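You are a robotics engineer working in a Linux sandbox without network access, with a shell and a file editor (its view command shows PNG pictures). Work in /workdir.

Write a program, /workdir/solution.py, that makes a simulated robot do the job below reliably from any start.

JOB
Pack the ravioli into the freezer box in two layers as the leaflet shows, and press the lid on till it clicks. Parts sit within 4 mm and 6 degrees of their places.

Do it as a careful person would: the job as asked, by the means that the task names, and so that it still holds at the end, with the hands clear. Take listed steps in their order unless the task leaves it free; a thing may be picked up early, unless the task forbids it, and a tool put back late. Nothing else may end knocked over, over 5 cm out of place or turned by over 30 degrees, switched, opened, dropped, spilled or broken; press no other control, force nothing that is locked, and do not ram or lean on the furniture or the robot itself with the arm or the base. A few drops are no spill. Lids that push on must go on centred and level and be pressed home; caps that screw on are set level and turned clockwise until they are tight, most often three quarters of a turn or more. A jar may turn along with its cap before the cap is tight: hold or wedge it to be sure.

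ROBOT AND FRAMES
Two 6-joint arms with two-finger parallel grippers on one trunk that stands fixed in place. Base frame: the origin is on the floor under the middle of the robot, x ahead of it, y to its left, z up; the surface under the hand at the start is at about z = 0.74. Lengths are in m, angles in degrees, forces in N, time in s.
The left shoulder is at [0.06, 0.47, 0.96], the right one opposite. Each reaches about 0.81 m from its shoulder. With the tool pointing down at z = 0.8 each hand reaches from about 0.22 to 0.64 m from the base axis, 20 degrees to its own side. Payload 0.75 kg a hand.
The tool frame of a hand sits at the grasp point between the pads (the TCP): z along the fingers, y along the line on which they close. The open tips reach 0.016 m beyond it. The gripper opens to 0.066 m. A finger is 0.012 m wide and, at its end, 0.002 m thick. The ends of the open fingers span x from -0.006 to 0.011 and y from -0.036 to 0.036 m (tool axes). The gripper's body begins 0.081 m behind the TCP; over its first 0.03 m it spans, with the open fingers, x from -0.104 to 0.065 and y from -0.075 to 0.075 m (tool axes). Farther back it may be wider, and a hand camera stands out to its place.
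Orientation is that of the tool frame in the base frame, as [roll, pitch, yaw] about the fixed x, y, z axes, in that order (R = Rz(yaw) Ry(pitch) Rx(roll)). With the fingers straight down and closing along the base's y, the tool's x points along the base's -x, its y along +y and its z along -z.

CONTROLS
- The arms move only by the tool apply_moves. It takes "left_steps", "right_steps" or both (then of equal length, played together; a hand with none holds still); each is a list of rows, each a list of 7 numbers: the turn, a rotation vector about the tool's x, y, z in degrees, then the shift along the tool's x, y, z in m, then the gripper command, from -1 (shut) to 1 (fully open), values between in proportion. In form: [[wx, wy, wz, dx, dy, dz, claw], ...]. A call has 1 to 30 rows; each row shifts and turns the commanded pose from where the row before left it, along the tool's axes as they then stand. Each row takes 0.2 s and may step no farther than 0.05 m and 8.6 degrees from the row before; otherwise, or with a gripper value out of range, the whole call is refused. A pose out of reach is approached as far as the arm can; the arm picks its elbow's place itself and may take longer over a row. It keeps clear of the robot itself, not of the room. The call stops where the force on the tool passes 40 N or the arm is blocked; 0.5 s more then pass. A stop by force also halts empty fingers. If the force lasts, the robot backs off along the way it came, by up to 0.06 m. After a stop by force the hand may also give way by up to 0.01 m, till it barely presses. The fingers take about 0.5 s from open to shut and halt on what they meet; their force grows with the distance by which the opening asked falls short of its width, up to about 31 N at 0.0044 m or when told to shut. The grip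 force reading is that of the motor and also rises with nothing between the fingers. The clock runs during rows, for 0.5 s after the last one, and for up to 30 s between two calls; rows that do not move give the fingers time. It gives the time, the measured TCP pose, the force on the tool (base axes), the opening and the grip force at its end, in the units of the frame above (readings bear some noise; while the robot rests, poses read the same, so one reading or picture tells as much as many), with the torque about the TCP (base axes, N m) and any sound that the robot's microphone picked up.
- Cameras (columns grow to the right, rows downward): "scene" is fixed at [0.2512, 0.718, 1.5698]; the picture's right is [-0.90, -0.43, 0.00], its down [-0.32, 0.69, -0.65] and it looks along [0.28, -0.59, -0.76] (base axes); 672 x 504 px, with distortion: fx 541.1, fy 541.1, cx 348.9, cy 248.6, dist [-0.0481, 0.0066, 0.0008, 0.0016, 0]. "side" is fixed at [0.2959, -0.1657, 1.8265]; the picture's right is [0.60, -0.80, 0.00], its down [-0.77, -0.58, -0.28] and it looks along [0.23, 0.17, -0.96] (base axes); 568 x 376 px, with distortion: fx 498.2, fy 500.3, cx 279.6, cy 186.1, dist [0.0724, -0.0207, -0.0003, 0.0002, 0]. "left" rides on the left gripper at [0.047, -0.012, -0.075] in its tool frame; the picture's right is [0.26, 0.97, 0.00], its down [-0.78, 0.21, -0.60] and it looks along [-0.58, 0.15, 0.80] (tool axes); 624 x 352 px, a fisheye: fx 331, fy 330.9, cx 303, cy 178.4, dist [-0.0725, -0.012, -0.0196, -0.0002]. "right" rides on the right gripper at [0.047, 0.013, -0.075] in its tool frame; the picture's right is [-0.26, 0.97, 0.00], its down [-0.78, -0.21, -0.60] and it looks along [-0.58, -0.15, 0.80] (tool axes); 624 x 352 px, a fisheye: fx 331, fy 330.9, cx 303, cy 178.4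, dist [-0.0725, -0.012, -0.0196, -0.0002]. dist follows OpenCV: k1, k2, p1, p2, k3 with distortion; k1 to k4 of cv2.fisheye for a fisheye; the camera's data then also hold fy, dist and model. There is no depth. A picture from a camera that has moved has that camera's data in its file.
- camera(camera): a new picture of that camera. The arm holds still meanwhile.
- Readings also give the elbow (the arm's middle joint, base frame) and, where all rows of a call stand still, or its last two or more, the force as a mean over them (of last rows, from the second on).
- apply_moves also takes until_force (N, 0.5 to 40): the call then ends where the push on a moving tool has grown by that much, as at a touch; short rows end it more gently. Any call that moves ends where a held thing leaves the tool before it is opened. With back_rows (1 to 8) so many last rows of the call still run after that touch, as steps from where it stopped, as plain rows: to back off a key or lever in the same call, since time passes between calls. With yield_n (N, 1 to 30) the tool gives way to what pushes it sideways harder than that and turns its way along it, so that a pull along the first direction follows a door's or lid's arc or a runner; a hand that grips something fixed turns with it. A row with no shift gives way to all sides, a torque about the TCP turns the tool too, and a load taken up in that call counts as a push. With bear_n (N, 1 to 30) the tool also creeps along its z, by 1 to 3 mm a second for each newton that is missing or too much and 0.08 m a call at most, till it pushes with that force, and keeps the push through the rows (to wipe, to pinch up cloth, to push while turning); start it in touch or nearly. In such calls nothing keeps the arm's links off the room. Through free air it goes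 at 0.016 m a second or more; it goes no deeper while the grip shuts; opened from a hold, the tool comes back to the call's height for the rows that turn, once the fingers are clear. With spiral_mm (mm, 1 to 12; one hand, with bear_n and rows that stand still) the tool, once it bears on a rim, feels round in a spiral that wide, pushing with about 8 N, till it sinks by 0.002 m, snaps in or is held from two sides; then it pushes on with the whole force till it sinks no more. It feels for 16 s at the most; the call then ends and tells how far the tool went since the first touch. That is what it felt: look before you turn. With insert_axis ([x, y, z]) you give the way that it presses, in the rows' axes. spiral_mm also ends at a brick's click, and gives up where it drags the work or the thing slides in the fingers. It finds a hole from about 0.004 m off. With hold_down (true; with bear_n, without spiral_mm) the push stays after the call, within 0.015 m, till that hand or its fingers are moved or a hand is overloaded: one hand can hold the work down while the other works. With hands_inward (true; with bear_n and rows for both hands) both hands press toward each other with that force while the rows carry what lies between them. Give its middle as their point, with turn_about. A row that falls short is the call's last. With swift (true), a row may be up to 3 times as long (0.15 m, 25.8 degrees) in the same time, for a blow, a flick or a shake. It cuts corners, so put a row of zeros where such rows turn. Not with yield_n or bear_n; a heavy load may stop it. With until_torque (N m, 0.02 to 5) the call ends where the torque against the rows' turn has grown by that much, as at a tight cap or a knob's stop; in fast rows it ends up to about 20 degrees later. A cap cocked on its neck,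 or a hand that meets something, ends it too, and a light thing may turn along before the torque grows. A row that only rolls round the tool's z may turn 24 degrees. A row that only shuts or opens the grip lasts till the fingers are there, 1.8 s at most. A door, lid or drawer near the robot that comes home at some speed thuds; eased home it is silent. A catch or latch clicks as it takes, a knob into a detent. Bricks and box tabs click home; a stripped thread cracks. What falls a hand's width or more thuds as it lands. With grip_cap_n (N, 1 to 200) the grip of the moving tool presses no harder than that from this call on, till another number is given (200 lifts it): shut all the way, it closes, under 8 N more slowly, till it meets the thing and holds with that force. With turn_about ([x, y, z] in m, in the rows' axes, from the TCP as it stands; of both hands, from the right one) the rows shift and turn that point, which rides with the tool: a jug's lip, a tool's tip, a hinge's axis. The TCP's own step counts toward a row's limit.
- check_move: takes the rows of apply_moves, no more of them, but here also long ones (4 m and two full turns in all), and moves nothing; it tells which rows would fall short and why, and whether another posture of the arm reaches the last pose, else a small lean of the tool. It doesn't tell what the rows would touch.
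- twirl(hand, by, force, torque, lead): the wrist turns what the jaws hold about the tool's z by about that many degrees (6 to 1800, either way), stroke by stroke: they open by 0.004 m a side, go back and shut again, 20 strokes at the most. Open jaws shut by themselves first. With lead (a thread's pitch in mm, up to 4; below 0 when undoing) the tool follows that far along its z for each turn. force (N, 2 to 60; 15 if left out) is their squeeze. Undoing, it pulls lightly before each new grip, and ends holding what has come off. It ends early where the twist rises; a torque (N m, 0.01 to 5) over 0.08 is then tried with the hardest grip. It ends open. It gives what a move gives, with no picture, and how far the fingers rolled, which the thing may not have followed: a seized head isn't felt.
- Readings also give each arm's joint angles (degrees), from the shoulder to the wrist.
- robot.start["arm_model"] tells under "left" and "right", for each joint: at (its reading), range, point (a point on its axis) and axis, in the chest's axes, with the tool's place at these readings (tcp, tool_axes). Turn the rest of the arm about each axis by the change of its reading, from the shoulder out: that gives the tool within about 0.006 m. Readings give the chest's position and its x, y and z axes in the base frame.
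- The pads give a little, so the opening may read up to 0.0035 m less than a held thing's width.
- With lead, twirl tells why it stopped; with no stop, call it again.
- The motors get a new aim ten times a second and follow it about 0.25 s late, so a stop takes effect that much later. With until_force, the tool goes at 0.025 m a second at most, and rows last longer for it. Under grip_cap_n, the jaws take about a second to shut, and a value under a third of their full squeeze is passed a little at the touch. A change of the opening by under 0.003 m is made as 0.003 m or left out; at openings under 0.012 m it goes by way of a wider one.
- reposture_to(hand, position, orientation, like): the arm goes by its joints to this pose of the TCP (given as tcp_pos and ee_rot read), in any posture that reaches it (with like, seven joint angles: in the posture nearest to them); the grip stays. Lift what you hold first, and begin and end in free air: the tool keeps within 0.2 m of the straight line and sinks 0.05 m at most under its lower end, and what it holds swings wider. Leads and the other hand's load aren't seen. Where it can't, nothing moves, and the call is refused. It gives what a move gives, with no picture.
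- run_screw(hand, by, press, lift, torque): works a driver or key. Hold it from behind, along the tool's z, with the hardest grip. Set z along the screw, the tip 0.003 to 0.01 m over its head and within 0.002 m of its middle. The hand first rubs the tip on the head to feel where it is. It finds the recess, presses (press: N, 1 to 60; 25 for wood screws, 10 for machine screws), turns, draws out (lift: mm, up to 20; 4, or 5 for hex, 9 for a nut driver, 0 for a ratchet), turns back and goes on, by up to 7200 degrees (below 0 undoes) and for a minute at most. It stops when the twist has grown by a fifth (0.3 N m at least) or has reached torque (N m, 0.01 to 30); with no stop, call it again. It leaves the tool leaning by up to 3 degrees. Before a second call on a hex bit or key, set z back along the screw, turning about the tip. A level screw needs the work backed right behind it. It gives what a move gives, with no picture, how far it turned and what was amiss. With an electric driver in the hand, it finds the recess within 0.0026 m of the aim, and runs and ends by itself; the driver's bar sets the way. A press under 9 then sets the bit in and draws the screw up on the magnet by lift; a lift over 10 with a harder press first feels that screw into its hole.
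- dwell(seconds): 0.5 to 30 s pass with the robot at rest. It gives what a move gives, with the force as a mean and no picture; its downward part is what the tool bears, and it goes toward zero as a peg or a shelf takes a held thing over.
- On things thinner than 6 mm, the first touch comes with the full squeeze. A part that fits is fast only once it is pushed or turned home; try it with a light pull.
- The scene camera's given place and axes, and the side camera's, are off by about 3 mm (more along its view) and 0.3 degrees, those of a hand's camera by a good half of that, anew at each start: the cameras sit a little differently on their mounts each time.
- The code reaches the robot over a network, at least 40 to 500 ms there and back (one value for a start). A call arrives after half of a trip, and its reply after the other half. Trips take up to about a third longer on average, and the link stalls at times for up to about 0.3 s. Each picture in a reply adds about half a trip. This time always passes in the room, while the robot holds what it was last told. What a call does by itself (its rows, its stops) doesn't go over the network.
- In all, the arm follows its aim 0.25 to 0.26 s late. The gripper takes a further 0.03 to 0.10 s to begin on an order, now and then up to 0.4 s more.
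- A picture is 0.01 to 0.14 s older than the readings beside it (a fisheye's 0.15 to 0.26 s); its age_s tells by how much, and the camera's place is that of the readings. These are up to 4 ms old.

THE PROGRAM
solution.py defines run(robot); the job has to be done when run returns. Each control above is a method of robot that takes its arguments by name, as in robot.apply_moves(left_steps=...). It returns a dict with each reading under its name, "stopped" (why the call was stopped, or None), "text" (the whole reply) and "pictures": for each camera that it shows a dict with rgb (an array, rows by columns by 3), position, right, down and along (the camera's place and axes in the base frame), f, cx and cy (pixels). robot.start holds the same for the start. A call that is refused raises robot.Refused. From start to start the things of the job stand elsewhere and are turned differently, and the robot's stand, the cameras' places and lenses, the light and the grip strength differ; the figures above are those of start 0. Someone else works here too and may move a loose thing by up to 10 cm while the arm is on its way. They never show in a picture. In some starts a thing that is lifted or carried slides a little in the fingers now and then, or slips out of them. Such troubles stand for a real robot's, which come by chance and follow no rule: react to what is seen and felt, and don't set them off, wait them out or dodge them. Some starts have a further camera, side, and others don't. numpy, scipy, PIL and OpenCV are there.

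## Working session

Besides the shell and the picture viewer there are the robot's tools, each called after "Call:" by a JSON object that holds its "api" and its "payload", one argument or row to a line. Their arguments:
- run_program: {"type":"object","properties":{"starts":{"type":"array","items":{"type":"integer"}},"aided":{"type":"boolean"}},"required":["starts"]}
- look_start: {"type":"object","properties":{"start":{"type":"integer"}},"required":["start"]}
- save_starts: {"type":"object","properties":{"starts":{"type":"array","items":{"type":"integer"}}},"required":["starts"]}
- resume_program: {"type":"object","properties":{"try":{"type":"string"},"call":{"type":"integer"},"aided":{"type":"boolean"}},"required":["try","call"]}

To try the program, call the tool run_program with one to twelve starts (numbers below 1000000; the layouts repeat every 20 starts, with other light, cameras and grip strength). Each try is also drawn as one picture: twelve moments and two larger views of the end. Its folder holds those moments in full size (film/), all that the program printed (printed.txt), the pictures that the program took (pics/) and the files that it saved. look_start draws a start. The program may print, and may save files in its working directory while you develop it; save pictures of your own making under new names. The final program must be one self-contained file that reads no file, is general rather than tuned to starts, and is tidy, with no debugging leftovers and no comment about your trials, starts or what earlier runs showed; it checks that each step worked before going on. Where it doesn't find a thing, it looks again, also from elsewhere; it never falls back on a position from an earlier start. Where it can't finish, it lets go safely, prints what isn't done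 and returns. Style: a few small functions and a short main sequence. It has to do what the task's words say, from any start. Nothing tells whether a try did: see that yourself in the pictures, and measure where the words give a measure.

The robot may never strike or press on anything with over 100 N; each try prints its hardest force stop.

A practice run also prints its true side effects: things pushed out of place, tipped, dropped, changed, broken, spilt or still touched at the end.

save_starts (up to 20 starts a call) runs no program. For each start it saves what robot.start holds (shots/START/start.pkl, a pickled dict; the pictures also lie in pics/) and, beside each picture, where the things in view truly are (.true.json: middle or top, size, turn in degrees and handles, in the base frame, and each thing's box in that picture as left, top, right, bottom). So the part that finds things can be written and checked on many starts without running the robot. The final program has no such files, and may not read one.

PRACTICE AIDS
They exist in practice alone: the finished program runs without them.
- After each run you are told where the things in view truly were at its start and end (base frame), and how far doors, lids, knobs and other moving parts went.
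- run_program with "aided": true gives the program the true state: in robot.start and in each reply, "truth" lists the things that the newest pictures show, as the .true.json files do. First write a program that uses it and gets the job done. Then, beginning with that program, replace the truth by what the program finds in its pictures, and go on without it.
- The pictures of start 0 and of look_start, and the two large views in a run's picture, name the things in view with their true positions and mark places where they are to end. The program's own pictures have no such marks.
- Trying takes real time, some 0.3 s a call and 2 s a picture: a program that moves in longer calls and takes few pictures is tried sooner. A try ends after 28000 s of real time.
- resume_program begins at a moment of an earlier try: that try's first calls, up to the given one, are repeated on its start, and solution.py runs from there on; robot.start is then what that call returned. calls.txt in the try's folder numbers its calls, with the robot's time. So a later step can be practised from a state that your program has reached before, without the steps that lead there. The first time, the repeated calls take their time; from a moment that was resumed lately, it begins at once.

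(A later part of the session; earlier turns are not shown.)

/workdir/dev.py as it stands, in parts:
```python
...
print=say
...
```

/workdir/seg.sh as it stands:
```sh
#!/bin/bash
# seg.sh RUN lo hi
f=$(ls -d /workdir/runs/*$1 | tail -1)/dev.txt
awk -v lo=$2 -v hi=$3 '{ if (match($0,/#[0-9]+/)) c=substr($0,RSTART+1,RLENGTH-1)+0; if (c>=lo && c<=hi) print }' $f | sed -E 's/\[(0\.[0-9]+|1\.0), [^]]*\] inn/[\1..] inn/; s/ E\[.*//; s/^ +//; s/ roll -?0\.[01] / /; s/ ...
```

Call:
{"api": "run_program", "payload": {
  "starts": [132,140,120,143,138,125,134,136],
  "aided": true
}}

```text
start 132: the program ran to its end; ended at 978 s after 505 calls; force stops 0; side effects: none; picture: runs/025_start132/film.png
truly, at the start (base frame, m): freezer box middle [0.525, -0.1, 0.779], turned -90.0 degrees; long divider middle [0.35, -0.1, 0.763], turned -90.0 degrees; short divider middle [0.395, -0.022, 0.763], turned -90.0 degrees; short divider middle [0.395, -0.178, 0.763], turned -90.0 degrees; box shelf middle [0.397, -0.36, 0.765], turned -88.0 degrees; orange raviolo middle [0.431, 0.189, 0.761], turned 132.0 degrees; orange raviolo middle [0.361, 0.315, 0.761], turned 97.0 degrees; orange raviolo middle [0.543, 0.363, 0.749], turned -78.0 degrees; orange raviolo middle [0.6, 0.07, 0.761], turned -29.0 degrees; orange raviolo middle [0.524, 0.224, 0.761], turned -66.0 degrees; orange raviolo middle [0.69, 0.31, 0.749], turned -137.0 degrees; green raviolo middle [0.449, 0.296, 0.761], turned 36.0 degrees; pink raviolo middle [0.404, 0.097, 0.761], turned -158.0 degrees; green raviolo middle [0.616, 0.157, 0.761], turned 95.0 degrees; green raviolo middle [0.514, 0.057, 0.761], turned 37.0 degrees; pink raviolo middle [0.355, 0.189, 0.761], turned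 19.0 degrees
truly, at the end (base frame, m): freezer box middle [0.552, -0.4, 0.779], turned -89.0 degrees; long divider middle [0.551, -0.401, 0.767], turned -89.0 degrees; short divider middle [0.551, -0.37, 0.767], turned -179.0 degrees; short divider middle [0.552, -0.432, 0.767], turned -179.0 degrees; box shelf middle [0.551, -0.4, 0.791], turned -89.0 degrees; orange raviolo middle [0.361, 0.315, 0.761], turned 97.0 degrees; orange raviolo middle [0.583, -0.338, 0.765], turned 31.0 degrees; orange raviolo middle [0.6, 0.07, 0.761], turned -29.0 degrees; orange raviolo middle [0.584, -0.4, 0.765], turned -86.0 degrees; orange raviolo middle [0.69, 0.31, 0.749], turned -137.0 degrees; green raviolo middle [0.581, -0.338, 0.79], turned 100.0 degrees; pink raviolo middle [0.583, -0.401, 0.79], turned -152.0 degrees; green raviolo middle [0.616, 0.157, 0.761], turned 95.0 degrees; green raviolo middle [0.514, 0.057, 0.761], turned 37.0 degrees; pink raviolo middle [0.355, 0.189, 0.761], turned 19.0 degrees; green raviolo middle [0.7, 0.205, 0.749], turned 77.0 degrees
[23]    INJECT box right at [ 525. -214.  821.] in box frame [-114.   -0.   69.]
[25] the box slipped out of the fingers
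[246]    INJECT orange raviolo right at [ 556. -292.  851.] in box frame [112.  -6.  99.]
[248] the orange raviolo slipped out of the fingers
[292]    INJECT shelf right at [ 421. -535.  888.] in box frame [-132.  126.  136.]
[294] the shelf slipped out of the fingers
[359]    INJECT pink raviolo right at [ 465. -102.  855.] in box frame [306.  85. 103.]
[361] the pink raviolo slipped out of the fingers
[393] the pink raviolo is off its place
[433]    INJECT green raviolo right at [ 570. -329.  851.] in box frame [ 80. -22.  99.]
[435] the green raviolo slipped out of the fingers
[452] the green raviolo was not gripped
[500]    !! call 500 heard: snap
[504] The box is packed and its lid has clicked.
[505] END clock 977.1

start 140: the program ran to its end; ended at 1313 s after 735 calls; force stops 0; side effects: none; picture: runs/025_start140/film.png
truly, at the start (base frame, m): freezer box middle [0.575, 0.0, 0.779], turned -90.0 degrees; long divider middle [0.4, 0.0, 0.763], turned -90.0 degrees; short divider middle [0.445, 0.078, 0.763], turned -90.0 degrees; short divider middle [0.445, -0.078, 0.763], turned -90.0 degrees; box shelf middle [0.447, -0.26, 0.765], turned -88.0 degrees; orange raviolo middle [0.489, 0.452, 0.757], turned -160.0 degrees; orange raviolo middle [0.544, 0.244, 0.761], turned 120.0 degrees; orange raviolo middle [0.735, 0.334, 0.749], turned -34.0 degrees; orange raviolo middle [0.629, 0.168, 0.761], turned -177.0 degrees; orange raviolo middle [0.524, 0.355, 0.761], turned -66.0 degrees; orange raviolo middle [0.605, 0.321, 0.761], turned 90.0 degrees; green raviolo middle [0.382, 0.254, 0.761], turned 86.0 degrees; pink raviolo middle [0.516, 0.16, 0.761], turned -31.0 degrees; green raviolo middle [0.65, 0.248, 0.761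], turned -51.0 degrees; green raviolo middle [0.388, 0.178, 0.761], turned -20.0 degrees; pink raviolo middle [0.378, 0.366, 0.761], turned 53.0 degrees
truly, at the end (base frame, m): freezer box middle [0.592, -0.304, 0.779], turned -89.0 degrees; long divider middle [0.592, -0.304, 0.767], turned -90.0 degrees; short divider middle [0.592, -0.273, 0.767], turned -180.0 degrees; short divider middle [0.591, -0.335, 0.767], turned -180.0 degrees; box shelf middle [0.592, -0.304, 0.791], turned -89.0 degrees; orange raviolo middle [0.623, -0.243, 0.765], turned 172.0 degrees; orange raviolo middle [0.544, 0.244, 0.761], turned 120.0 degrees; orange raviolo middle [0.735, 0.334, 0.749], turned -34.0 degrees; orange raviolo middle [0.629, 0.168, 0.761], turned -177.0 degrees; orange raviolo middle [0.56, -0.305, 0.765], turned -65.0 degrees; orange raviolo middle [0.624, -0.302, 0.765], turned 39.0 degrees; green raviolo middle [0.382, 0.254, 0.761], turned 86.0 degrees; pink raviolo middle [0.623, -0.303, 0.79], turned -60.0 degrees; green raviolo middle [0.537, -0.146, 0.761], turned -34.0 degrees; green raviolo middle [0.388, 0.178, 0.761], turned -20.0 degrees; pink raviolo middle [0.378, 0.366, 0.761], turned 54.0 degrees
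[24]    INJECT box right at [ 574. -301.  820.] in box frame [-302.    9.   69.]
[26] the box slipped out of the fingers
[180] the orange raviolo is off its place
[285]    INJECT orange raviolo right at [503. -50. 858.] in box frame [248.  97. 106.]
[286]    !! call 286 heard: thud
[287] the orange raviolo slipped out of the fingers
[321] the orange raviolo is off its place
[366]    INJECT shelf right at [ 543. -382.  873.] in box frame [-84.  58. 121.]
[368] the shelf slipped out of the fingers
[432]    INJECT pink raviolo right at [ 629. -289.  856.] in box frame [ 10. -29. 104.]
[434] the pink raviolo slipped out of the fingers
[455]    !! call 455 stopped: stopped in row 4 (right hand): the held thing left the tool; the commanded pose is now the measured one
[455] the pink raviolo slipped out of the fingers
[474]    !! call 474 stopped: stopped in row 4 (right hand): the held thing left the tool; the commanded pose is now the measured one
[474] the pink raviolo slipped out of the fingers
[492]    !! call 492 stopped: stopped in row 5 (right hand): the held thing left the tool; the commanded pose is now the measured one
[492] the pink raviolo slipped out of the fingers
[510]    !! call 510 stopped: stopped in row 4 (right hand): the held thing left the tool; the commanded pose is now the measured one
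[510] the pink raviolo slipped out of the fingers
[528]    !! call 528 stopped: stopped in row 5 (right hand): the held thing left the tool; the commanded pose is now the measured one
[528] the pink raviolo slipped out of the fingers
[547]    !! call 547 stopped: stopped in row 4 (right hand): the held thing left the tool; the commanded pose is now the measured one
[547] the pink raviolo slipped out of the fingers
[610]    INJECT green raviolo right at [ 545. -195.  844.] in box frame [106.  53.  92.]
[612] the green raviolo slipped out of the fingers
[630] the green raviolo was not gripped
[647] the green raviolo was not gripped
[663] the green raviolo was not gripped
[678] the green raviolo was not gripped
[695] the green raviolo was not gripped
[712] the green raviolo was not gripped
[728] the green raviolo was not gripped
[734] Not done: green raviolo, green raviolo, green raviolo, green raviolo, lid
[735] END clock 1313.2

start 120: the program ran to its end; ended at 920 s after 490 calls; force stops 0; side effects: none; picture: runs/025_start120/film.png
truly, at the start (base frame, m): freezer box middle [0.575, 0.0, 0.779], turned -90.0 degrees; long divider middle [0.4, 0.0, 0.763], turned -90.0 degrees; short divider middle [0.445, 0.078, 0.763], turned -90.0 degrees; short divider middle [0.445, -0.078, 0.763], turned -90.0 degrees; box shelf middle [0.447, -0.26, 0.765], turned -88.0 degrees; orange raviolo middle [0.489, 0.452, 0.757], turned -160.0 degrees; orange raviolo middle [0.544, 0.244, 0.761], turned 120.0 degrees; orange raviolo middle [0.735, 0.334, 0.749], turned -34.0 degrees; orange raviolo middle [0.629, 0.168, 0.761], turned -177.0 degrees; orange raviolo middle [0.524, 0.355, 0.761], turned -66.0 degrees; orange raviolo middle [0.605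, 0.321, 0.761], turned 90.0 degrees; green raviolo middle [0.382, 0.254, 0.761], turned 86.0 degrees; pink raviolo middle [0.516, 0.16, 0.761], turned -31.0 degrees; green raviolo middle [0.65, 0.248, 0.761], turned -51.0 degrees; green raviolo middle [0.388, 0.178, 0.761], turned -20.0 degrees; pink raviolo middle [0.378, 0.366, 0.761], turned 53.0 degrees
truly, at the end (base frame, m): freezer box middle [0.604, -0.3, 0.779], turned -91.0 degrees; long divider middle [0.604, -0.3, 0.767], turned -91.0 degrees; short divider middle [0.604, -0.27, 0.767], turned 179.0 degrees; short divider middle [0.603, -0.332, 0.767], turned 179.0 degrees; box shelf middle [0.604, -0.301, 0.791], turned 90.0 degrees; orange raviolo middle [0.489, 0.453, 0.756], turned -160.0 degrees; orange raviolo middle [0.544, 0.244, 0.761], turned 120.0 degrees; orange raviolo middle [0.636, -0.239, 0.765], turned -26.0 degrees; orange raviolo middle [0.629, 0.168, 0.761], turned -177.0 degrees; orange raviolo middle [0.572, -0.3, 0.765], turned -77.0 degrees; orange raviolo middle [0.636, -0.302, 0.765], turned 43.0 degrees; green raviolo middle [0.382, 0.254, 0.761], turned 86.0 degrees; pink raviolo middle [0.634, -0.302, 0.79], turned -70.0 degrees; green raviolo middle [0.635, -0.241, 0.79], turned 112.0 degrees; green raviolo middle [0.388, 0.178, 0.761], turned -20.0 degrees; pink raviolo middle [0.378, 0.366, 0.761], turned 53.0 degrees
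[5] the lid is out of reach
[21]    INJECT lid right at [ 521. -488.  852.] in box frame [-489.   67.  100.]
[23] the lid slipped out of the fingers
[180]    INJECT orange raviolo right at [521. -85. 854.] in box frame [213.  84. 102.]
[182] the orange raviolo slipped out of the fingers
[306]    INJECT shelf right at [ 444. -496.  901.] in box frame [-199.  163.  149.]
[307]    !! call 307 heard: thud
[308] the shelf slipped out of the fingers
[332] the shelf does not go down
[344] the shelf does not go down
[435]    INJECT green raviolo right at [ 491. -159.  841.] in box frame [143. 113.  89.]
[437] the green raviolo slipped out of the fingers
[485]    !! call 485 heard: snap
[489] The box is packed and its lid has clicked.
[490] END clock 919.8

start 143: the program ran to its end; ended at 1028 s after 517 calls; force stops 0; side effects: none; picture: runs/025_start143/film.png
truly, at the start (base frame, m): freezer box middle [0.526, -0.173, 0.779], turned 63.0 degrees; long divider middle [0.35, -0.15, 0.763], turned -90.0 degrees; short divider middle [0.395, -0.072, 0.763], turned -90.0 degrees; short divider middle [0.395, -0.228, 0.763], turned -90.0 degrees; box shelf middle [0.397, -0.41, 0.765], turned -88.0 degrees; orange raviolo middle [0.364, 0.3, 0.757], turned 172.0 degrees; orange raviolo middle [0.303, -0.03, 0.757], turned 105.0 degrees; orange raviolo middle [0.527, 0.274, 0.761], turned -10.0 degrees; orange raviolo middle [0.559, 0.018, 0.761], turned 84.0 degrees; orange raviolo middle [0.445, 0.304, 0.756], turned -118.0 degrees; orange raviolo middle [0.66, 0.214, 0.749], turned -173.0 degrees; green raviolo middle [0.319, 0.188, 0.761], turned 17.0 degrees; pink raviolo middle [0.446, 0.019, 0.761], turned -26.0 degrees; green raviolo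 middle [0.616, 0.086, 0.761], turned -109.0 degrees; green raviolo middle [0.348, 0.057, 0.761], turned -13.0 degrees; pink raviolo middle [0.447, 0.184, 0.761], turned -178.0 degrees
truly, at the end (base frame, m): freezer box middle [0.552, -0.438, 0.779], turned 90.0 degrees; long divider middle [0.551, -0.438, 0.767], turned -90.0 degrees; short divider middle [0.551, -0.406, 0.767], turned 180.0 degrees; short divider middle [0.552, -0.469, 0.767], turned 0.0 degrees; box shelf middle [0.551, -0.437, 0.791], turned 90.0 degrees; orange raviolo middle [0.364, 0.301, 0.757], turned 171.0 degrees; orange raviolo middle [0.583, -0.439, 0.765], turned 53.0 degrees; orange raviolo middle [0.518, -0.438, 0.765], turned 66.0 degrees; orange raviolo middle [0.559, 0.018, 0.761], turned 84.0 degrees; orange raviolo middle [0.445, 0.305, 0.756], turned -118.0 degrees; orange raviolo middle [0.584, -0.376, 0.765], turned -180.0 degrees; green raviolo middle [0.319, 0.188, 0.761], turned 17.0 degrees; pink raviolo middle [0.446, 0.019, 0.761], turned -26.0 degrees; green raviolo middle [0.584, -0.377, 0.79], turned 162.0 degrees; green raviolo middle [0.348, 0.057, 0.761], turned -13.0 degrees; pink raviolo middle [0.582, -0.439, 0.79], turned -148.0 degrees
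[151] the orange raviolo is off its place
[272] the orange raviolo is off its place
[316]    INJECT shelf right at [ 476. -505.  871.] in box frame [-68.  75. 119.]
[318] the shelf slipped out of the fingers
[333] something holds the right hand up
[397]    INJECT pink raviolo right at [ 457. -116.  853.] in box frame [323.  92. 101.]
[398]    !! call 398 heard: thud
[399] the pink raviolo slipped out of the fingers
[485]    INJECT lid right at [ 449. -689.  854.] in box frame [-250.  108.  102.]
[486]    !! call 486 heard: thud
[487] the lid slipped out of the fingers
[512]    !! call 512 heard: snap
[516] The box is packed and its lid has clicked.
[517] END clock 1027.7

start 138: the program ran to its end; ended at 1245 s after 657 calls; force stops 0; side effects: none; picture: runs/025_start138/film.png
truly, at the start (base frame, m): freezer box middle [0.503, 0.071, 0.779], turned -98.0 degrees; long divider middle [0.35, 0.05, 0.763], turned -90.0 degrees; short divider middle [0.395, 0.128, 0.763], turned -90.0 degrees; short divider middle [0.395, -0.028, 0.763], turned -90.0 degrees; box shelf middle [0.397, -0.21, 0.765], turned -88.0 degrees; orange raviolo middle [0.35, 0.443, 0.761], turned 90.0 degrees; orange raviolo middle [0.484, 0.499, 0.757], turned 106.0 degrees; orange raviolo middle [0.594, 0.542, 0.749], turned 7.0 degrees; orange raviolo middle [0.566, 0.228, 0.761], turned -178.0 degrees; orange raviolo middle [0.301, 0.314, 0.756], turned 78.0 degrees; orange raviolo middle [0.673, 0.506, 0.749], turned -163.0 degrees; green raviolo middle [0.521, 0.314, 0.761], turned 112.0 degrees; pink raviolo middle [0.494, 0.22, 0.761], turned -166.0 degrees; green raviolo middle [0.62, 0.309, 0.761], turned 126.0 degrees; green raviolo middle [0.346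, 0.201, 0.761], turned 0.0 degrees; pink raviolo middle [0.418, 0.478, 0.761], turned -4.0 degrees
truly, at the end (base frame, m): freezer box middle [0.561, -0.255, 0.779], turned -90.0 degrees; long divider middle [0.561, -0.256, 0.767], turned -91.0 degrees; short divider middle [0.561, -0.224, 0.767], turned 180.0 degrees; short divider middle [0.561, -0.286, 0.767], turned 180.0 degrees; box shelf middle [0.562, -0.256, 0.791], turned -90.0 degrees; orange raviolo middle [0.35, 0.443, 0.761], turned 90.0 degrees; orange raviolo middle [0.591, -0.255, 0.765], turned 145.0 degrees; orange raviolo middle [0.594, 0.542, 0.749], turned 7.0 degrees; orange raviolo middle [0.593, -0.192, 0.765], turned 104.0 degrees; orange raviolo middle [0.301, 0.314, 0.756], turned 79.0 degrees; orange raviolo middle [0.53, -0.254, 0.765], turned -163.0 degrees; green raviolo middle [0.591, -0.193, 0.79], turned 40.0 degrees; pink raviolo middle [0.494, 0.22, 0.761], turned -166.0 degrees; green raviolo middle [0.62, 0.309, 0.761], turned 126.0 degrees; green raviolo middle [0.346, 0.201, 0.761], turned 0.0 degrees; pink raviolo middle [0.591, -0.255, 0.79], turned -134.0 degrees
[25]    INJECT box right at [488. -74. 817.] in box frame [-153.  -18.   65.]
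[27] the box slipped out of the fingers
[163] the orange raviolo was not gripped
[206]    INJECT orange raviolo right at [ 579. -250.  773.] in box frame [ -1. -30.  21.]
[209]    !! call 209 stopped: stopped in row 1 (right hand): the held thing left the tool; the commanded pose is now the measured one
[209] the orange raviolo slipped out of the fingers
[330]    INJECT orange raviolo right at [ 584. -187.  821.] in box frame [ 62. -32.  69.]
[332] the orange raviolo slipped out of the fingers
[379]    INJECT shelf right at [ 509. -331.  870.] in box frame [-82.  41. 118.]
[381] the shelf slipped out of the fingers
[411] the box was not found
[424] the shelf does not go down
[554]    INJECT lid right at [ 532. -288.  859.] in box frame [-38.  20. 107.]
[556] the lid slipped out of the fingers
[572] the box was not found
[585] the box was not found
[598] the box was not found
[611] the box was not found
[624] the box was not found
[637] the box was not found
[650] the box was not found
[656] Not done: lid
[657] END clock 1244.9

start 125: the program ran to its end; ended at 482 s after 287 calls; force stops 0; side effects: none; picture: runs/025_start125/film.png
truly, at the start (base frame, m): freezer box middle [0.459, -0.087, 0.779], turned 78.0 degrees; long divider middle [0.3, -0.05, 0.763], turned -90.0 degrees; short divider middle [0.345, 0.028, 0.763], turned -90.0 degrees; short divider middle [0.345, -0.128, 0.763], turned -90.0 degrees; box shelf middle [0.347, -0.31, 0.765], turned -88.0 degrees; orange raviolo middle [0.283, 0.308, 0.761], turned 160.0 degrees; orange raviolo middle [0.392, 0.311, 0.761], turned 13.0 degrees; orange raviolo middle [0.56, 0.423, 0.749], turned 121.0 degrees; orange raviolo middle [0.557, 0.093, 0.761], turned 72.0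 degrees; orange raviolo middle [0.474, 0.274, 0.761], turned -66.0 degrees; orange raviolo middle [0.632, 0.221, 0.749], turned 7.0 degrees; green raviolo middle [0.315, 0.22, 0.761], turned -135.0 degrees; pink raviolo middle [0.396, 0.119, 0.761], turned -26.0 degrees; green raviolo middle [0.55, 0.198, 0.761], turned -51.0 degrees; green raviolo middle [0.285, 0.104, 0.761], turned -23.0 degrees; pink raviolo middle [0.462, 0.385, 0.761], turned 143.0 degrees
truly, at the end (base frame, m): freezer box middle [0.499, -0.35, 0.779], turned 87.0 degrees; long divider middle [0.498, -0.351, 0.767], turned -93.0 degrees; short divider middle [0.501, -0.319, 0.767], turned 177.0 degrees; short divider middle [0.497, -0.381, 0.767], turned 177.0 degrees; box shelf middle [0.347, -0.31, 0.765], turned -88.0 degrees; orange raviolo middle [0.283, 0.308, 0.761], turned 160.0 degrees; orange raviolo middle [0.392, 0.311, 0.761], turned 13.0 degrees; orange raviolo middle [0.56, 0.423, 0.749], turned 121.0 degrees; orange raviolo middle [0.557, 0.093, 0.761], turned 72.0 degrees; orange raviolo middle [0.474, -0.293, 0.765], turned 54.0 degrees; orange raviolo middle [0.632, 0.221, 0.749], turned 7.0 degrees; green raviolo middle [0.315, 0.22, 0.761], turned -135.0 degrees; pink raviolo middle [0.396, 0.119, 0.761], turned -26.0 degrees; green raviolo middle [0.55, 0.198, 0.761], turned -51.0 degrees; green raviolo middle [0.285, 0.104, 0.761], turned -23.0 degrees; pink raviolo middle [0.462, 0.385, 0.761], turned 143.0 degrees
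[24]    INJECT box right at [ 410. -168.  823.] in box frame [-97.  36.  72.]
[26] the box slipped out of the fingers
[170]    INJECT orange raviolo right at [ 500. -262.  857.] in box frame [ 79.   7. 105.]
[172] the orange raviolo slipped out of the fingers
[188] the orange raviolo was not gripped
[204] the orange raviolo was not gripped
[219] the orange raviolo was not gripped
[235] the orange raviolo was not gripped
[250] the orange raviolo was not gripped
[265] the orange raviolo was not gripped
[280] the orange raviolo was not gripped
[286] Not done: orange raviolo, orange raviolo, orange raviolo, orange raviolo, orange raviolo, orange raviolo, shelf, pink raviolo, pink raviolo, green raviolo, green raviolo, green raviolo, green raviolo, lid
[287] END clock 481.9

start 134: the program ran to its end; ended at 834 s after 482 calls; force stops 0; side effects: none; picture: runs/025_start134/film.png
truly, at the start (base frame, m): freezer box middle [0.475, -0.1, 0.779], turned -90.0 degrees; long divider middle [0.3, -0.1, 0.763], turned -90.0 degrees; short divider middle [0.345, -0.022, 0.763], turned -90.0 degrees; short divider middle [0.345, -0.178, 0.763], turned -90.0 degrees; box shelf middle [0.347, -0.36, 0.765], turned -88.0 degrees; orange raviolo middle [0.292, 0.297, 0.761], turned 22.0 degrees; orange raviolo middle [0.39, 0.329, 0.761], turned -45.0 degrees; orange raviolo middle [0.54, 0.398, 0.749], turned 50.0 degrees; orange raviolo middle [0.55, 0.07, 0.761], turned -29.0 degrees; orange raviolo middle [0.472, 0.239, 0.761], turned 122.0 degrees; orange raviolo middle [0.649, 0.22, 0.749], turned -74.0 degrees; green raviolo middle [0.419, 0.156, 0.761], turned 58.0 degrees; pink raviolo middle [0.415, 0.05, 0.761], turned -9.0 degrees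; green raviolo middle [0.55, 0.148, 0.761], turned -51.0 degrees; green raviolo middle [0.303, 0.086, 0.761], turned -54.0 degrees; pink raviolo middle [0.281, 0.181, 0.761], turned -50.0 degrees
truly, at the end (base frame, m): freezer box middle [0.495, -0.409, 0.779], turned -92.0 degrees; long divider middle [0.496, -0.409, 0.767], turned -92.0 degrees; short divider middle [0.496, -0.378, 0.767], turned 177.0 degrees; short divider middle [0.494, -0.44, 0.767], turned 177.0 degrees; box shelf middle [0.495, -0.41, 0.791], turned -92.0 degrees; orange raviolo middle [0.292, 0.297, 0.761], turned 22.0 degrees; orange raviolo middle [0.39, 0.329, 0.761], turned -45.0 degrees; orange raviolo middle [0.464, -0.408, 0.765], turned 23.0 degrees; orange raviolo middle [0.53, -0.347, 0.765], turned 29.0 degrees; orange raviolo middle [0.528, -0.412, 0.765], turned 100.0 degrees; orange raviolo middle [0.649, 0.22, 0.749], turned -74.0 degrees; green raviolo middle [0.419, 0.156, 0.761], turned 58.0 degrees; pink raviolo middle [0.527, -0.412, 0.79], turned -12.0 degrees; green raviolo middle [0.531, -0.351, 0.79], turned -61.0 degrees; green raviolo middle [0.303, 0.086, 0.761], turned -54.0 degrees; pink raviolo middle [0.281, 0.181, 0.761], turned -50.0 degrees
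[149]    INJECT orange raviolo right at [ 465. -216.  856.] in box frame [178.  40. 104.]
[151] the orange raviolo slipped out of the fingers
[260]    INJECT orange raviolo right at [ 492. -249.  852.] in box frame [145.  10. 100.]
[262] the orange raviolo slipped out of the fingers
[359]    INJECT pink raviolo right at [406. -67. 855.] in box frame [341. 104. 102.]
[360]    !! call 360 heard: thud
[361] the pink raviolo slipped out of the fingers
[449]    INJECT lid right at [ 374. -635.  868.] in box frame [-227.  116.  116.]
[450]    !! call 450 heard: thud
[451] the lid slipped out of the fingers
[477]    !! call 477 heard: snap
[481] The box is packed and its lid has clicked.
[482] END clock 833.9

start 136: the program ran to its end; ended at 906 s after 446 calls; force stops 0; side effects: none; picture: runs/025_start136/film.png
truly, at the start (base frame, m): freezer box middle [0.48, -0.03, 0.779], turned -105.0 degrees; long divider middle [0.3, 0.0, 0.763], turned -90.0 degrees; short divider middle [0.345, 0.078, 0.763], turned -90.0 degrees; short divider middle [0.345, -0.078, 0.763], turned -90.0 degrees; box shelf middle [0.347, -0.26, 0.765], turned -88.0 degrees; orange raviolo middle [0.428, 0.431, 0.761], turned 75.0 degrees; orange raviolo middle [0.296, 0.244, 0.761], turned 169.0 degrees; orange raviolo middle [0.544, 0.486, 0.749], turned 100.0 degrees; orange raviolo middle [0.55, 0.17, 0.761], turned -29.0 degrees; orange raviolo middle [0.474, 0.324, 0.761], turned -66.0 degrees; orange raviolo middle [0.548, 0.32, 0.761], turned -29.0 degrees; green raviolo middle [0.286, 0.314, 0.761], turned -110.0 degrees; pink raviolo middle [0.396, 0.169, 0.761], turned -26.0 degrees; green raviolo middle [0.55, 0.248, 0.761], turned -51.0 degrees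; green raviolo middle [0.473, 0.171, 0.761], turned -17.0 degrees; pink raviolo middle [0.326, 0.408, 0.761], turned 125.0 degrees
truly, at the end (base frame, m): freezer box middle [0.505, -0.313, 0.779], turned -90.0 degrees; long divider middle [0.505, -0.313, 0.767], turned -90.0 degrees; short divider middle [0.506, -0.282, 0.767], turned 180.0 degrees; short divider middle [0.505, -0.344, 0.767], turned 180.0 degrees; box shelf middle [0.505, -0.312, 0.791], turned -90.0 degrees; orange raviolo middle [0.474, -0.312, 0.765], turned 123.0 degrees; orange raviolo middle [0.296, 0.244, 0.761], turned 169.0 degrees; orange raviolo middle [0.544, 0.486, 0.749], turned 100.0 degrees; orange raviolo middle [0.55, 0.17, 0.761], turned -29.0 degrees; orange raviolo middle [0.535, -0.314, 0.765], turned -97.0 degrees; orange raviolo middle [0.538, -0.251, 0.765], turned -29.0 degrees; green raviolo middle [0.286, 0.314, 0.761], turned -110.0 degrees; pink raviolo middle [0.534, -0.313, 0.79], turned -21.0 degrees; green raviolo middle [0.535, -0.252, 0.79], turned -51.0 degrees; green raviolo middle [0.473, 0.171, 0.761], turned -17.0 degrees; pink raviolo middle [0.326, 0.408, 0.761], turned 125.0 degrees
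[191]    INJECT orange raviolo right at [385. -64. 854.] in box frame [242. 117. 102.]
[192]    !! call 192 heard: thud
[193] the orange raviolo slipped out of the fingers
[330]    INJECT pink raviolo right at [375. -29. 844.] in box frame [281. 122.  92.]
[331]    !! call 331 heard: thud
[332] the pink raviolo slipped out of the fingers
[393]    INJECT green raviolo right at [ 528. -248.  821.] in box frame [ 63. -31.  68.]
[395] the green raviolo slipped out of the fingers
[441]    !! call 441 heard: snap
[445] The box is packed and its lid has clicked.
[446] END clock 905.8
```

```bash
cd /workdir; ./seg.sh 025_start140 434 456 170 | grep -v "mv#.* l "; ./seg.sh 025_start140 612 631 170 | grep -v "mv#"; ./seg.sh 025_start125 172 189 170 | grep -v "mv#.* l "
```

```text
grip#435 right 0.0050 {} -> w 0.0061 F 0.1 at [ 629.3 -288.1 855.4] hd -183.7 lean -16.6 roll -1.3
mv#436 r to [ 629.3 -288.1 857.4] hd -183.7 lean -16.6 roll -1.3 off [1.6 1.3 2.3] r[ 0.1 -0.2 0.1] F[0.4, 0.0, -2.6] st 0.86
grip#437 right 0.0660 {} -> w 0.0659 F 0.0 at [ 631. -286.4 861.3] hd -183.5 lean -17.0 roll -1.2
mv#440 r to [ 547.2 -315.7 872.6] hd 17.6 lean -0.0 off [-0.5 2.1 0.1] r[0.4 0.1 0.2] F[7.4, 2.4, -0.7] st 0.00
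spot#441 box [ 599.9 -300.1 752. ] y90.8 [0.89] inn[-0.9 -1.4 0.1] v0.7 TRUE [ 592 -304 779] y-89 t0
mv#442 r to [ 573.3 -305.1 901.6] hd 17.8 lean -0.0 off [ 0.1 -1.8 1.2] r[-0.3 -0.3 -0.1] F[-7.0, -2.0, -0.4] st 0.40
spot#443 pink raviolo [ 629.3 -286.1 784.9] t[ 6.2 10.7] y-33.1 [0.79..] inn[2.4 1.9 3.9] v1.9 TRUE [ 619 -292 794] y-63 t11
misfit pink raviolo [13.7 1.7 3.9] t[10.6 -6.3] y-123.9
mv#445 r to [ 631. -289.1 850.9] hd -184.2 lean -17.0 off [-1. 1.1 -3.4] r[-0.2 0.2 0.2] F[0.8, -0.2, 0.9] st 0.83
spot#446 pink raviolo [ 627.9 -286.4 787.7] t[ 5.8 11.6] y-33.7 [0.92] inn[-1.4 -0.3 2.8] v0.4 TRUE [ 619 -292 794] y-63 t11
grip#447 right 0.0400 {} -> w 0.039 F 0.1 at [ 630.4 -288.1 846.8] hd -184.0 lean -16.7 roll 0.1
mv#448 r to [ 629.6 -289.4 816.7] hd -184.8 lean -17.0 off [-0.3 1.2 3.1] r[ 0.4 -0.1 0.1] F[0.3, 0.4, 1.3] st 0.80
spot#449 pink raviolo [ 628.1 -286.4 787.7] t[ 5.5 10.9] y-34.3 [0.96] inn[ 0.2 -0.1 0. ] v0.4 TRUE [ 619 -292 794] y-63 t11
mv#450 r to [ 629.8 -289.4 798.7] hd -185.4 lean -17.0 off [-0.6 -1.7 -0.2] r[-0.2 -0.1 -0.1] F[-1.2, -0.5, 1.5] st 0.78
mv#451 r to [ 629.8 -289.4 798.7] hd -185.4 lean -17.0 off [1.2 0.5 1.8] r[ 0.2 0.3 -0.3] F[-6.2, -2.3, 0.4] st 0.78
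mv#452 r to [ 629.8 -289.4 798.7] hd -185.4 lean -17.0 off [1.5 1. 0.9] r[ 0.2 -0.1 -0.1] F[5.2, 1.5, -0.6] st 0.78
mv#453 r to [ 629.8 -289.4 798.7] hd -185.4 lean -17.0 off [ 0.5 0.9 -0.3] r[ 0.2 0.1 -0.1] F[5.6, 2.1, -1.6] st 0.78
grip#454 right 0.0000 {'grip_cap_n': 3} -> w 0.0304 F 2.6 at [ 630.3 -289.5 798.9] hd -185.5 lean -17.3 roll 0.1
!! call 455 stopped: stopped in row 4 (right hand): the held thing left the tool; the commanded pose is now the measured one
the pink raviolo slipped out of the fingers
grip#456 right 0.0104 {} -> w 0.0109 F 0.1 at [ 629.7 -287.6 822.1] hd -185.1 lean -17.0 roll -0.3
grip#613 right 0.0050 {} -> w 0.0061 F 0.1 at [ 547.4 -194.4 849.9] hd -37.2 lean -17.5 roll 0.9
grip#615 right 0.0660 {} -> w 0.0659 F 0.0 at [ 549. -193.8 863.4] hd -37.4 lean -17.0 roll 1.8
spot#618 box [ 600.1 -300.4 751.9] y90.9 [0.9] inn[-0. -0.2 -0.2] v0.7 TRUE [ 592 -304 779] y-89 t0
spot#620 green raviolo [ 551.1 -134.8 752.8] t[ 2. -5.3] y103.6 [0.0..] inn[ 1.8 61.2 0.8] v3.5 TRUE [ 537 -142 761] y-33 t180
spot#622 green raviolo [ 544.6 -139.3 765.5] t[2. 0.6] y103.4 [1.0] inn[-6.6 -4.4 12.8] v1.0 TRUE [ 537 -142 761] y-33 t180
misfit green raviolo [100.8 84.1 -15.4] t[ 0.6 -2. ] y12.4
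spot#625 green raviolo [ 544.4 -139.4 766.6] t[0.9 1. ] y103.5 [1.0] inn[-0.3 -0.1 1.1] v0.4 TRUE [ 537 -142 761] y-33 t180
grip#626 right 0.0400 {} -> w 0.039 F 0.0 at [ 541.7 -139.8 823.2] hd -99.8 lean -16.8 roll -0.1
spot#628 green raviolo [ 544.5 -139.4 766.9] t[0.4 1.1] y103.5 [0.96] inn[ 0.1 -0. 0.4] v0.3 TRUE [ 537 -142 761] y-33 t180
grip#630 right 0.0000 {'grip_cap_n': 3} -> w 0.0 F 19.2 at [ 546.6 -143. 772.2] hd -100.6 lean -16.9 roll 0.0
the green raviolo was not gripped
grip#631 right 0.0050 {} -> w 0.0061 F 0.1 at [ 547. -143.5 772.3] hd -100.5 lean -16.8 roll 0.1
grip#173 right 0.0050 {} -> w 0.006 F 0.1 at [ 499.5 -261.7 857.9] hd -188.0 lean -16.6 roll -0.6
mv#174 r to [ 499.5 -261.7 859.9] hd -188.0 lean -16.6 roll -0.6 off [ 1.9 2.7 13.2] r[ 0.9 -0.8 0. ] F[0.5, 0.2, -1.8] st 0.39
grip#175 right 0.0660 {} -> w 0.066 F 0.0 at [ 502.1 -259.5 873.8] hd -188.2 lean -17.5 roll -1.6
mv#178 r to [ 449.7 -357.1 872.6] hd 16.2 lean -0.0 off [ 0.5 2.2 -1.8] r[0.4 0. 0.1] F[5.1, 1.5, -0.2] st 0.00
spot#179 box [ 504.3 -342.3 751.8] y87.4 [0.75..] inn[ 0.4 -1. -0.4] v0.7 TRUE [ 499 -350 779] y87 t0
mv#180 r to [ 447.3 -285. 876.4] hd 25.5 lean -0.0 off [-0.4 -1.7 -1.4] r[-0.7 -0. 0.2] F[-3.7, -0.7, -1.0] st 0.00
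spot#181 orange raviolo [ 479.5 -284.8 768.4] t[ 0.2 -4.7] y-39.7 [0.84] inn[-18.5 -24.8 12.6] v1.2 TRUE [ 474 -293 765] y54 t180
misfit orange raviolo [56.4 59.4 12.6] t[-4.7 -0.4] y-127.2
mv#182 r to [ 476.6 -281.6 834.4] hd -47.6 lean -17.0 off [-0.2 2. 0.1] r[ 0.4 0.3 -0.1] F[0.8, 0.3, 2.0] st 0.00
spot#183 orange raviolo [ 479.1 -283.8 770.9] t[-2.4 -1.3] y-39.4 [0.9] inn[-0.9 1.1 2.7] v0.4 TRUE [ 474 -293 765] y54 t180
grip#184 right 0.0400 {} -> w 0.0408 F 0.2 at [ 476.2 -279.8 832.2] hd -47.6 lean -17.6 roll 0.3
mv#185 r to [ 476.2 -280.6 799.9] hd -47.3 lean -17.0 off [ 1.2 -2. 2.1] r[-0.2 0.2 -0.1] F[0.6, 0.3, 1.4] st 0.00
spot#186 orange raviolo [ 479.4 -283.6 771. ] t[-1. -1.5] y-39.3 [0.86] inn[0.1 0.3 0.2] v0.4 TRUE [ 474 -293 765] y54 t180
mv#187 r to [ 476.5 -280.5 782. ] hd -47.1 lean -17.0 off [-0.5 1.1 1.3] r[-0.1 -0.1 -0.4] F[0.7, 0.2, 1.6] st 0.00
grip#188 right 0.0000 {'grip_cap_n': 3} -> w 0.0 F 22.4 at [ 473.8 -279.4 780.1] hd -47.0 lean -17.1 roll -0.2
the orange raviolo was not gripped
grip#189 right 0.0050 {} -> w 0.006 F 0.1 at [ 473.9 -279.4 780.1] hd -47.1 lean -17.1 roll -0.2
```

```bash
cd /workdir && cat > t59.py <<'E'
import glob,re,pickle,numpy as np
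for d in sorted(glob.glob('runs/0*')):
    try: L=open(d+'/dev.txt').read().split('\n')
    except: continue
    for i,l in enumerate(L):
        if 'slipped out' in l:
            inj=any('INJECT' in x for x in L[max(i-4,0):i]); name=l.replace('the ','').replace(' slipped out of fingers','').strip()
            g=[x for x in L[i:i+3] if 'grip#' in x]; s=[x for x in L[i:i+60] if 'spot#' in x and name in x and 'NOT' not in x and 'TRUE' in x]
            print(d[5:],'INJ' if inj else 'real',name,re.search(r'grip#(\d+ \w+).*at (\[.*?\])',g[0]).groups() if g else '',s[0].split('TRUE')[1][:32] if s else '?')
E
python3 t59.py
```

```text
016_start11 real TROUBLE box ('25 right', '[396.8 -36.7 826.1]') ?
017_start104 real orange raviolo ('126 left', '[556.2  91.5 856.2]')  [598 121 761] y-34 t0
017_start104 real orange raviolo ('372 right', '[350.2 -49.6 792.6]')  [348 -51 761] y-23 t0
018_start120 real orange raviolo ('210 left', '[494.1 456.  846.3]')  [493 453 756] y-167 t21
018_start121 real lid ('11 right', '[ 549.4 -260.   855.5]') ?
018_start121 real box ('39 right', '[441.3 -70.9 824.3]')  [523 -22 779] y22 t0 E[ 0.4  0.
018_start122 real orange raviolo ('264 left', '[373.8 168.9 851. ]')  [397 216 761] y-81 t0
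018_start122 real pink raviolo ('661 left', '[299.2 -32.8 863.8]')  [309 -23 763] y-25 t7
018_start130 real orange raviolo ('363 left', '[434.6 -16.3 863.6]')  [441 -18 761] y-157 t0
019_start123 real box ('28 right', '[ 474.6 -149.6  825.5]')  [ 524 -172  779] y62 t0 E[ 0.  
019_start123 real green raviolo ('599 left', '[393.7 -68.9 778.9]')  [319 188 761] y17 t0
019_start138 real orange raviolo ('144 left', '[390.5 203.4 848.2]')  [566 228 761] y-178 t0
019_start140 real green raviolo ('493 left', '[651.5 250.2 781.9]')  [650 248 761] y-51 t0
022_start123 real lid ('14 right', '[ 562.5 -410.7  846.1]') ?
022_start123 real long divider ('71 right', '[ 543.8 -442.1  800.4]')  [ 539 -442  767] y-72 t0
022_start132 real lid ('13 right', '[ 494.5 -531.   853. ]') ?
024_start120 real orange raviolo ('141 left', '[493.4 -24.8 774.5]')  [629 168 761] y-177 t0
024_start123 real lid ('13 right', '[ 561.8 -410.   856. ]') ?
024_start123 real orange raviolo ('155 left', '[431.6 -93.1 845.2]')  [425 -95 761] y49 t0
024_start123 real orange raviolo ('173 right', '[ 450.3 -138.5  855. ]')  [426 -94 761] y56 t0
024_start137 real lid ('13 right', '[ 501.7 -317.8  852.4]') ?
024_start137 real orange raviolo ('237 right', '[402.3 -11.8 789.7]')  [399 -20 761] y-143 t0
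024_start137 real shelf ('452 right', '[ 347.6 -323.4  859.1]')  [ 347 -312  765] y-88 t0 E[-0.3
024_start139 real orange raviolo ('145 right', '[432.6 -20.8 788. ]')  [433 -21 761] y-132 t0
024_start143 real long divider ('47 right', '[ 546.9 -494.6  832. ]')  [ 542 -479  798] y-89 t20
025_start120 INJ lid ('24 right', '[ 520.2 -489.4  852.9]') ?
025_start120 INJ orange raviolo ('183 right', '[521.2 -85.3 853.5]')  [516 -87 761] y48 t0
025_start120 INJ shelf ('309 right', '[ 445.2 -497.   903.9]')  [ 436 -488  775] y-18 t7 E[ 1. 
025_start120 INJ green raviolo ('438 right', '[ 491.1 -159.3  838.3]')  [ 484 -161  761] y146 t0
025_start125 INJ box ('27 right', '[ 410.1 -168.1  825.9]')  [ 471 -183  785] y82 t4 E[ 0.4 
025_start125 INJ orange raviolo ('173 right', '[ 499.5 -261.7  857.9]')  [ 474 -293  765] y54 t180
025_start132 INJ box ('26 right', '[ 524.9 -214.   824.8]')  [ 526 -120  779] y-90 t0 E[-0.1
025_start132 INJ orange raviolo ('249 right', '[ 555.6 -291.9  852.4]')  [ 557 -211  761] y56 t0
025_start132 INJ shelf ('295 right', '[ 423.6 -535.2  888.7]')  [ 397 -539  765] y-162 t0 E[-0.
025_start132 INJ pink raviolo ('362 right', '[ 462.8 -101.5  856.6]')  [ 463 -100  761] y-159 t0
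025_start132 INJ green raviolo ('436 right', '[ 569.7 -329.9  852. ]')  [ 580 -337  801] y99 t34
025_start134 INJ orange raviolo ('152 right', '[ 465.3 -215.3  855.8]')  [ 462 -216  761] y97 t0
025_start134 INJ orange raviolo ('263 right', '[ 491.5 -248.8  854.5]')  [ 489 -249  761] y57 t0
025_start134 INJ pink raviolo ('362 right', '[405.3 -67.9 855.5]')  [404 -68 761] y-15 t0
025_start134 INJ lid ('452 right', '[ 373.2 -634.8  868.3]') ?
025_start136 INJ orange raviolo ('194 right', '[383.7 -65.2 855.3]')  [391 -71 761] y113 t0
025_start136 INJ pink raviolo ('333 right', '[375.1 -27.1 849.9]')  [378 -34 761] y-27 t0
025_start136 INJ green raviolo ('396 right', '[ 525.9 -247.4  817.9]')  [ 529 -254  790] y-51 t0
025_start138 INJ box ('28 right', '[489.1 -73.  821. ]')  [512  10 779] y-97 t0 E[-0.1 -0
025_start138 INJ orange raviolo ('210 right', '[ 581.6 -247.6  774.3]')  [ 592 -253  765] y145 t0
025_start138 INJ orange raviolo ('333 right', '[ 582.8 -187.7  816.5]')  [ 591 -190  765] y104 t0
025_start138 INJ shelf ('382 right', '[ 510.  -330.   870.7]')  [ 521 -334  819] y-119 t0 E[-0.
025_start138 INJ lid ('557 right', '[ 533.7 -287.   860.5]') ?
025_start140 INJ box ('27 right', '[ 573.6 -300.5  820.4]')  [ 582 -208  779] y-90 t0 E[ 0.8
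025_start140 INJ orange raviolo ('288 right', '[502.4 -50.7 857.1]')  [497 -52 761] y-153 t0
025_start140 INJ shelf ('369 right', '[ 543.8 -382.5  873.1]')  [ 537 -384  819] y56 t0 E[ 1.  
025_start140 INJ pink raviolo ('435 right', '[ 629.3 -288.1  855.4]')  [ 619 -292  794] y-63 t11
025_start140 real pink raviolo ('456 right', '[ 629.7 -287.6  822.1]')  [ 620 -293  794] y-62 t11
025_start140 real pink raviolo ('475 right', '[ 632.6 -287.4  827.2]')  [ 620 -293  794] y-61 t11
025_start140 real pink raviolo ('493 right', '[ 629.1 -290.   824.9]')  [ 619 -294  794] y-61 t10
025_start140 real pink raviolo ('511 right', '[ 629.7 -290.6  822.8]')  [ 619 -296  794] y-60 t10
025_start140 real pink raviolo ('529 right', '[ 629.4 -293.3  827.2]')  [ 619 -297  790] y-59 t0
025_start140 real pink raviolo ('548 right', '[ 632.4 -293.4  819.9]')  [ 619 -297  790] y-59 t0
025_start140 INJ green raviolo ('613 right', '[ 547.4 -194.4  849.9]')  [ 537 -142  761] y-33 t180
025_start143 INJ shelf ('319 right', '[ 478.6 -504.7  872.1]')  [ 402 -501  795] y-114 t19 E[ 0
025_start143 INJ pink raviolo ('400 right', '[ 456.2 -117.1  853.3]')  [ 450 -118  761] y-143 t0
025_start143 INJ lid ('488 right', '[ 450.2 -689.6  857.6]') ?
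```

```bash
cd /workdir && ./seg.sh 025_start140 528 575 170 | grep -v "mv#.* l " | grep -v "spot.*box" | head -60; grep -h "grip#.*grip_cap_n': 3}" runs/024*/dev.txt runs/025*/dev.txt | grep right | python3 -c "
import sys,re,numpy as np
A=np.array([[float(re.search(r'w (\S+)',l)[1])*1000,*map(float,re.search(r'at \[(.*?)\]',l)[1].split())] for l in sys.stdin])
for n,s in (('cell',A[:,2]<-200),('board',A[:,2]>-200)): print(n,s.sum(),np.percentile(A[s,0],[0,10,25,50,75,100]))
print(np.sort(A[A[:,2]<-200,0]))"
```

```text
grip#529 right 0.0175 {} -> w 0.0179 F 0.1 at [ 629.4 -293.3 827.2] hd -189.1 lean -17.2 roll -0.2
mv#530 r to [ 629.4 -293.3 855.9] hd -189.1 lean -17.2 roll -0.2 off [ -3.8 -1. -16. ] r[-0.4 1.4 0. ] F[0.3, 0.9, -2.0] st 0.66
grip#531 right 0.0660 {} -> w 0.0656 F 0.0 at [ 626. -294.7 841.1] hd -189.0 lean -16.0 roll 0.4
mv#534 r to [ 546.2 -317.4 872.6] hd 17.4 lean -0.0 off [-1.1 1.4 -1.1] r[ 0.2 -0. 0.4] F[6.6, 1.5, 0.0] st 0.00
mv#536 r to [ 573.9 -309.2 901.6] hd 17.4 lean -0.0 off [ 0.8 -0.5 0.6] r[-0.1 -0.1 -0.3] F[-6.3, -1.5, -0.7] st 0.39
spot#537 pink raviolo [ 627. -293. 784.1] t[ 0.3 20.3] y-41.7 [0.7..] inn[-0.6 -0.6 3.1] v2.1 TRUE [ 619 -297 790] y-59 t0
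misfit pink raviolo [6.9 4.1 3.1] t[20.3 -0.6] y-132.5
mv#539 r to [ 630. -296. 850.1] hd -184.2 lean -17.0 off [-0.9 1.6 -0.5] r[-0.1 0.2 0.1] F[1.0, 0.5, 0.9] st 0.85
spot#540 pink raviolo [ 627.8 -292.8 783.6] t[ 1.7 17.5] y-40.9 [0.94] inn[ 0.9 0.1 -0.4] v0.4 TRUE [ 619 -297 790] y-59 t0
grip#541 right 0.0400 {} -> w 0.0406 F 0.1 at [ 628.2 -295.7 845.9] hd -184.0 lean -16.6 roll 0.3
mv#542 r to [ 630.9 -295.8 812.6] hd -183.4 lean -17.0 off [1.5 0.8 4.4] r[ 0.1 -0. 0. ] F[1.9, 0.1, 2.1] st 0.87
spot#543 pink raviolo [ 628.1 -292.9 783.4] t[ 2.5 17.3] y-41.5 [0.93] inn[ 0.3 -0.1 -0.3] v0.4 TRUE [ 619 -297 790] y-59 t0
mv#544 r to [ 631.1 -295.8 794.4] hd -184.0 lean -17.0 off [-1.3 -1.1 -0.9] r[ 0. -0.2 -0.4] F[0.5, 0.2, 1.8] st 0.86
mv#545 r to [ 631.1 -295.8 794.4] hd -184.0 lean -17.0 off [0.7 0.3 1.6] r[ 0. -0.1 -0.2] F[-5.5, -1.6, 0.6] st 0.86
grip#546 right 0.0000 {'grip_cap_n': 3} -> w 0.0291 F 2.0 at [ 632.6 -294.6 796.6] hd -183.8 lean -17.1 roll -0.2
!! call 547 stopped: stopped in row 4 (right hand): the held thing left the tool; the commanded pose is now the measured one
the pink raviolo slipped out of the fingers
grip#548 right 0.0050 {} -> w 0.0061 F 0.1 at [ 632.4 -293.4 819.9] hd -183.7 lean -17.0 roll -0.4
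mv#549 r to [ 632.4 -293.4 854.7] hd -183.7 lean -17.0 roll -0.4 off [ -3.2 -1.6 -14.9] r[-0.5 1.4 -0.5] F[1.4, 0.3, -2.6] st 0.86
grip#550 right 0.0660 {} -> w 0.0659 F 0.1 at [ 630.9 -294.2 844.3] hd -183.8 lean -16.2 roll 0.0
mv#553 r to [ 546.3 -317.2 872.6] hd 17.4 lean -0.0 off [-2.7 0. -3.5] r[-0.1 0.6 0. ] F[7.7, 1.1, 0.1] st 0.00
mv#555 r to [ 574.1 -309.2 901.5] hd 17.3 lean -0.0 off [ 0.4 -0.9 1.5] r[-0.1 -0.2 -0.1] F[-6.4, -1.6, -0.2] st 0.39
spot#556 pink raviolo [ 627.8 -292.8 784. ] t[ 1.5 20. ] y-44.2 [0.72..] inn[-0. -0.3 3.2] v2.1 TRUE [ 619 -297 790] y-59 t0
misfit pink raviolo [7.1 3.4 3.1] t[19.9 -1.8] y-135.0
mv#558 r to [ 630.8 -295.7 850. ] hd -184.2 lean -17.0 off [-0.7 -0.1 -3.2] r[-0.2 0.2 -0.1] F[0.8, 0.4, 0.9] st 0.85
spot#559 pink raviolo [ 628. -292.9 784.4] t[ 2.3 18.4] y-43.7 [0.94] inn[ 0.2 -0.2 0.4] v0.4 TRUE [ 619 -297 790] y-59 t0
grip#560 right 0.0400 {} -> w 0.039 F 0.0 at [ 629.4 -295.7 846.2] hd -184.4 lean -16.7 roll 0.1
mv#561 r to [ 631. -295.8 813.4] hd -183.7 lean -17.0 off [1.1 1.1 3.2] r[ 0. -0.2 0.3] F[1.3, 0.1, 1.5] st 0.87
spot#562 pink raviolo [ 628.4 -293. 783.9] t[ 3.3 18.1] y-43.4 [0.88] inn[ 0.5 -0.1 -0.6] v0.4 TRUE [ 619 -297 790] y-59 t0
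mv#563 r to [ 631.4 -295.9 794.9] hd -183.3 lean -17.0 off [-1.1 -0.1 -0.2] r[ 0.2 -0.1 -0.1] F[1.1, 0.0, 1.4] st 0.88
grip#564 right 0.0000 {'grip_cap_n': 3} -> w 0.0314 F 3.0 at [ 630.2 -296.6 794. ] hd -183.4 lean -17.0 roll 0.0
mv#565 r to [ 630.2 -296.6 824. ] hd -183.4 lean -17.0 off [-0.1 0.1 -0.8] r[ 0. 0.5 -0.2] F[0.0, 0.1, -2.3] st 0.88
mv#567 r to [ 634.5 -300.7 832.4] hd -184.2 lean -17.0 off [-1.2 -0.1 0.6] r[-0.2 -0.3 0.3] F[1.4, 0.1, -2.4] st 0.87
mv#569 r to [ 634.4 -300.6 823.7] hd -184.2 lean -17.0 off [-1.1 -0. 0.4] r[ 0.3 -0.2 -0.1] F[1.0, 0.3, 1.5] st 0.87
mv#570 r to [ 634.4 -300.6 803.4] hd -184.2 lean -17.0 off [-1.1 -1.4 -2.1] r[-0.3 0.6 -0.1] F[-4.2, -2.2, 1.4] st 0.87
mv#571 r to [ 634.4 -300.6 803.4] hd -184.2 lean -17.0 off [ 1.4 -0.6 -1.5] r[ 0.1 -0.6 0.2] F[7.8, 1.8, -1.9] st 0.87
mv#572 r to [ 634.4 -300.6 803.4] hd -184.2 lean -17.0 off [-0.3 -0.5 -0.7] r[ 0. -0. 0.] F[-1.0, -0.7, -2.3] st 0.87
at [-0.5 0.3 9.2] t[15.3 -1.5] y-136.1
grip#573 right 0.0384 {} -> w 0.0384 F 0.0 at [ 633.6 -300.1 803.1] hd -184.4 lean -16.8 roll -0.3
mv#574 r to [ 633.6 -300.1 868.1] hd -184.4 lean -16.8 roll -0.3 off [-0.2 0.3 0.5] r[-0.2 -0.2 -0.1] F[1.3, 1.2, -2.5] st 0.86
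grip#575 right 0.0660 {} -> w 0.0659 F 0.1 at [ 633.5 -298.4 870.9] hd -184.2 lean -17.2 roll -0.5
cell 51 [ 0.    0.   30.5  31.4  31.75 32.6 ]
board 177 [ 0.  31.1 31.4 31.7 32.  38.7]
[ 0.   0.   0.   0.   0.   0.   0.   0.  29.1 29.4 29.4 29.8 30.4 30.6
 30.8 30.9 31.1 31.1 31.2 31.3 31.3 31.3 31.4 31.4 31.4 31.4 31.4 31.4
 31.4 31.4 31.5 31.6 31.6 31.6 31.6 31.7 31.7 31.7 31.8 31.9 31.9 31.9
 32.  32.  32.  32.  32.2 32.3 32.3 32.3 32.6]
```

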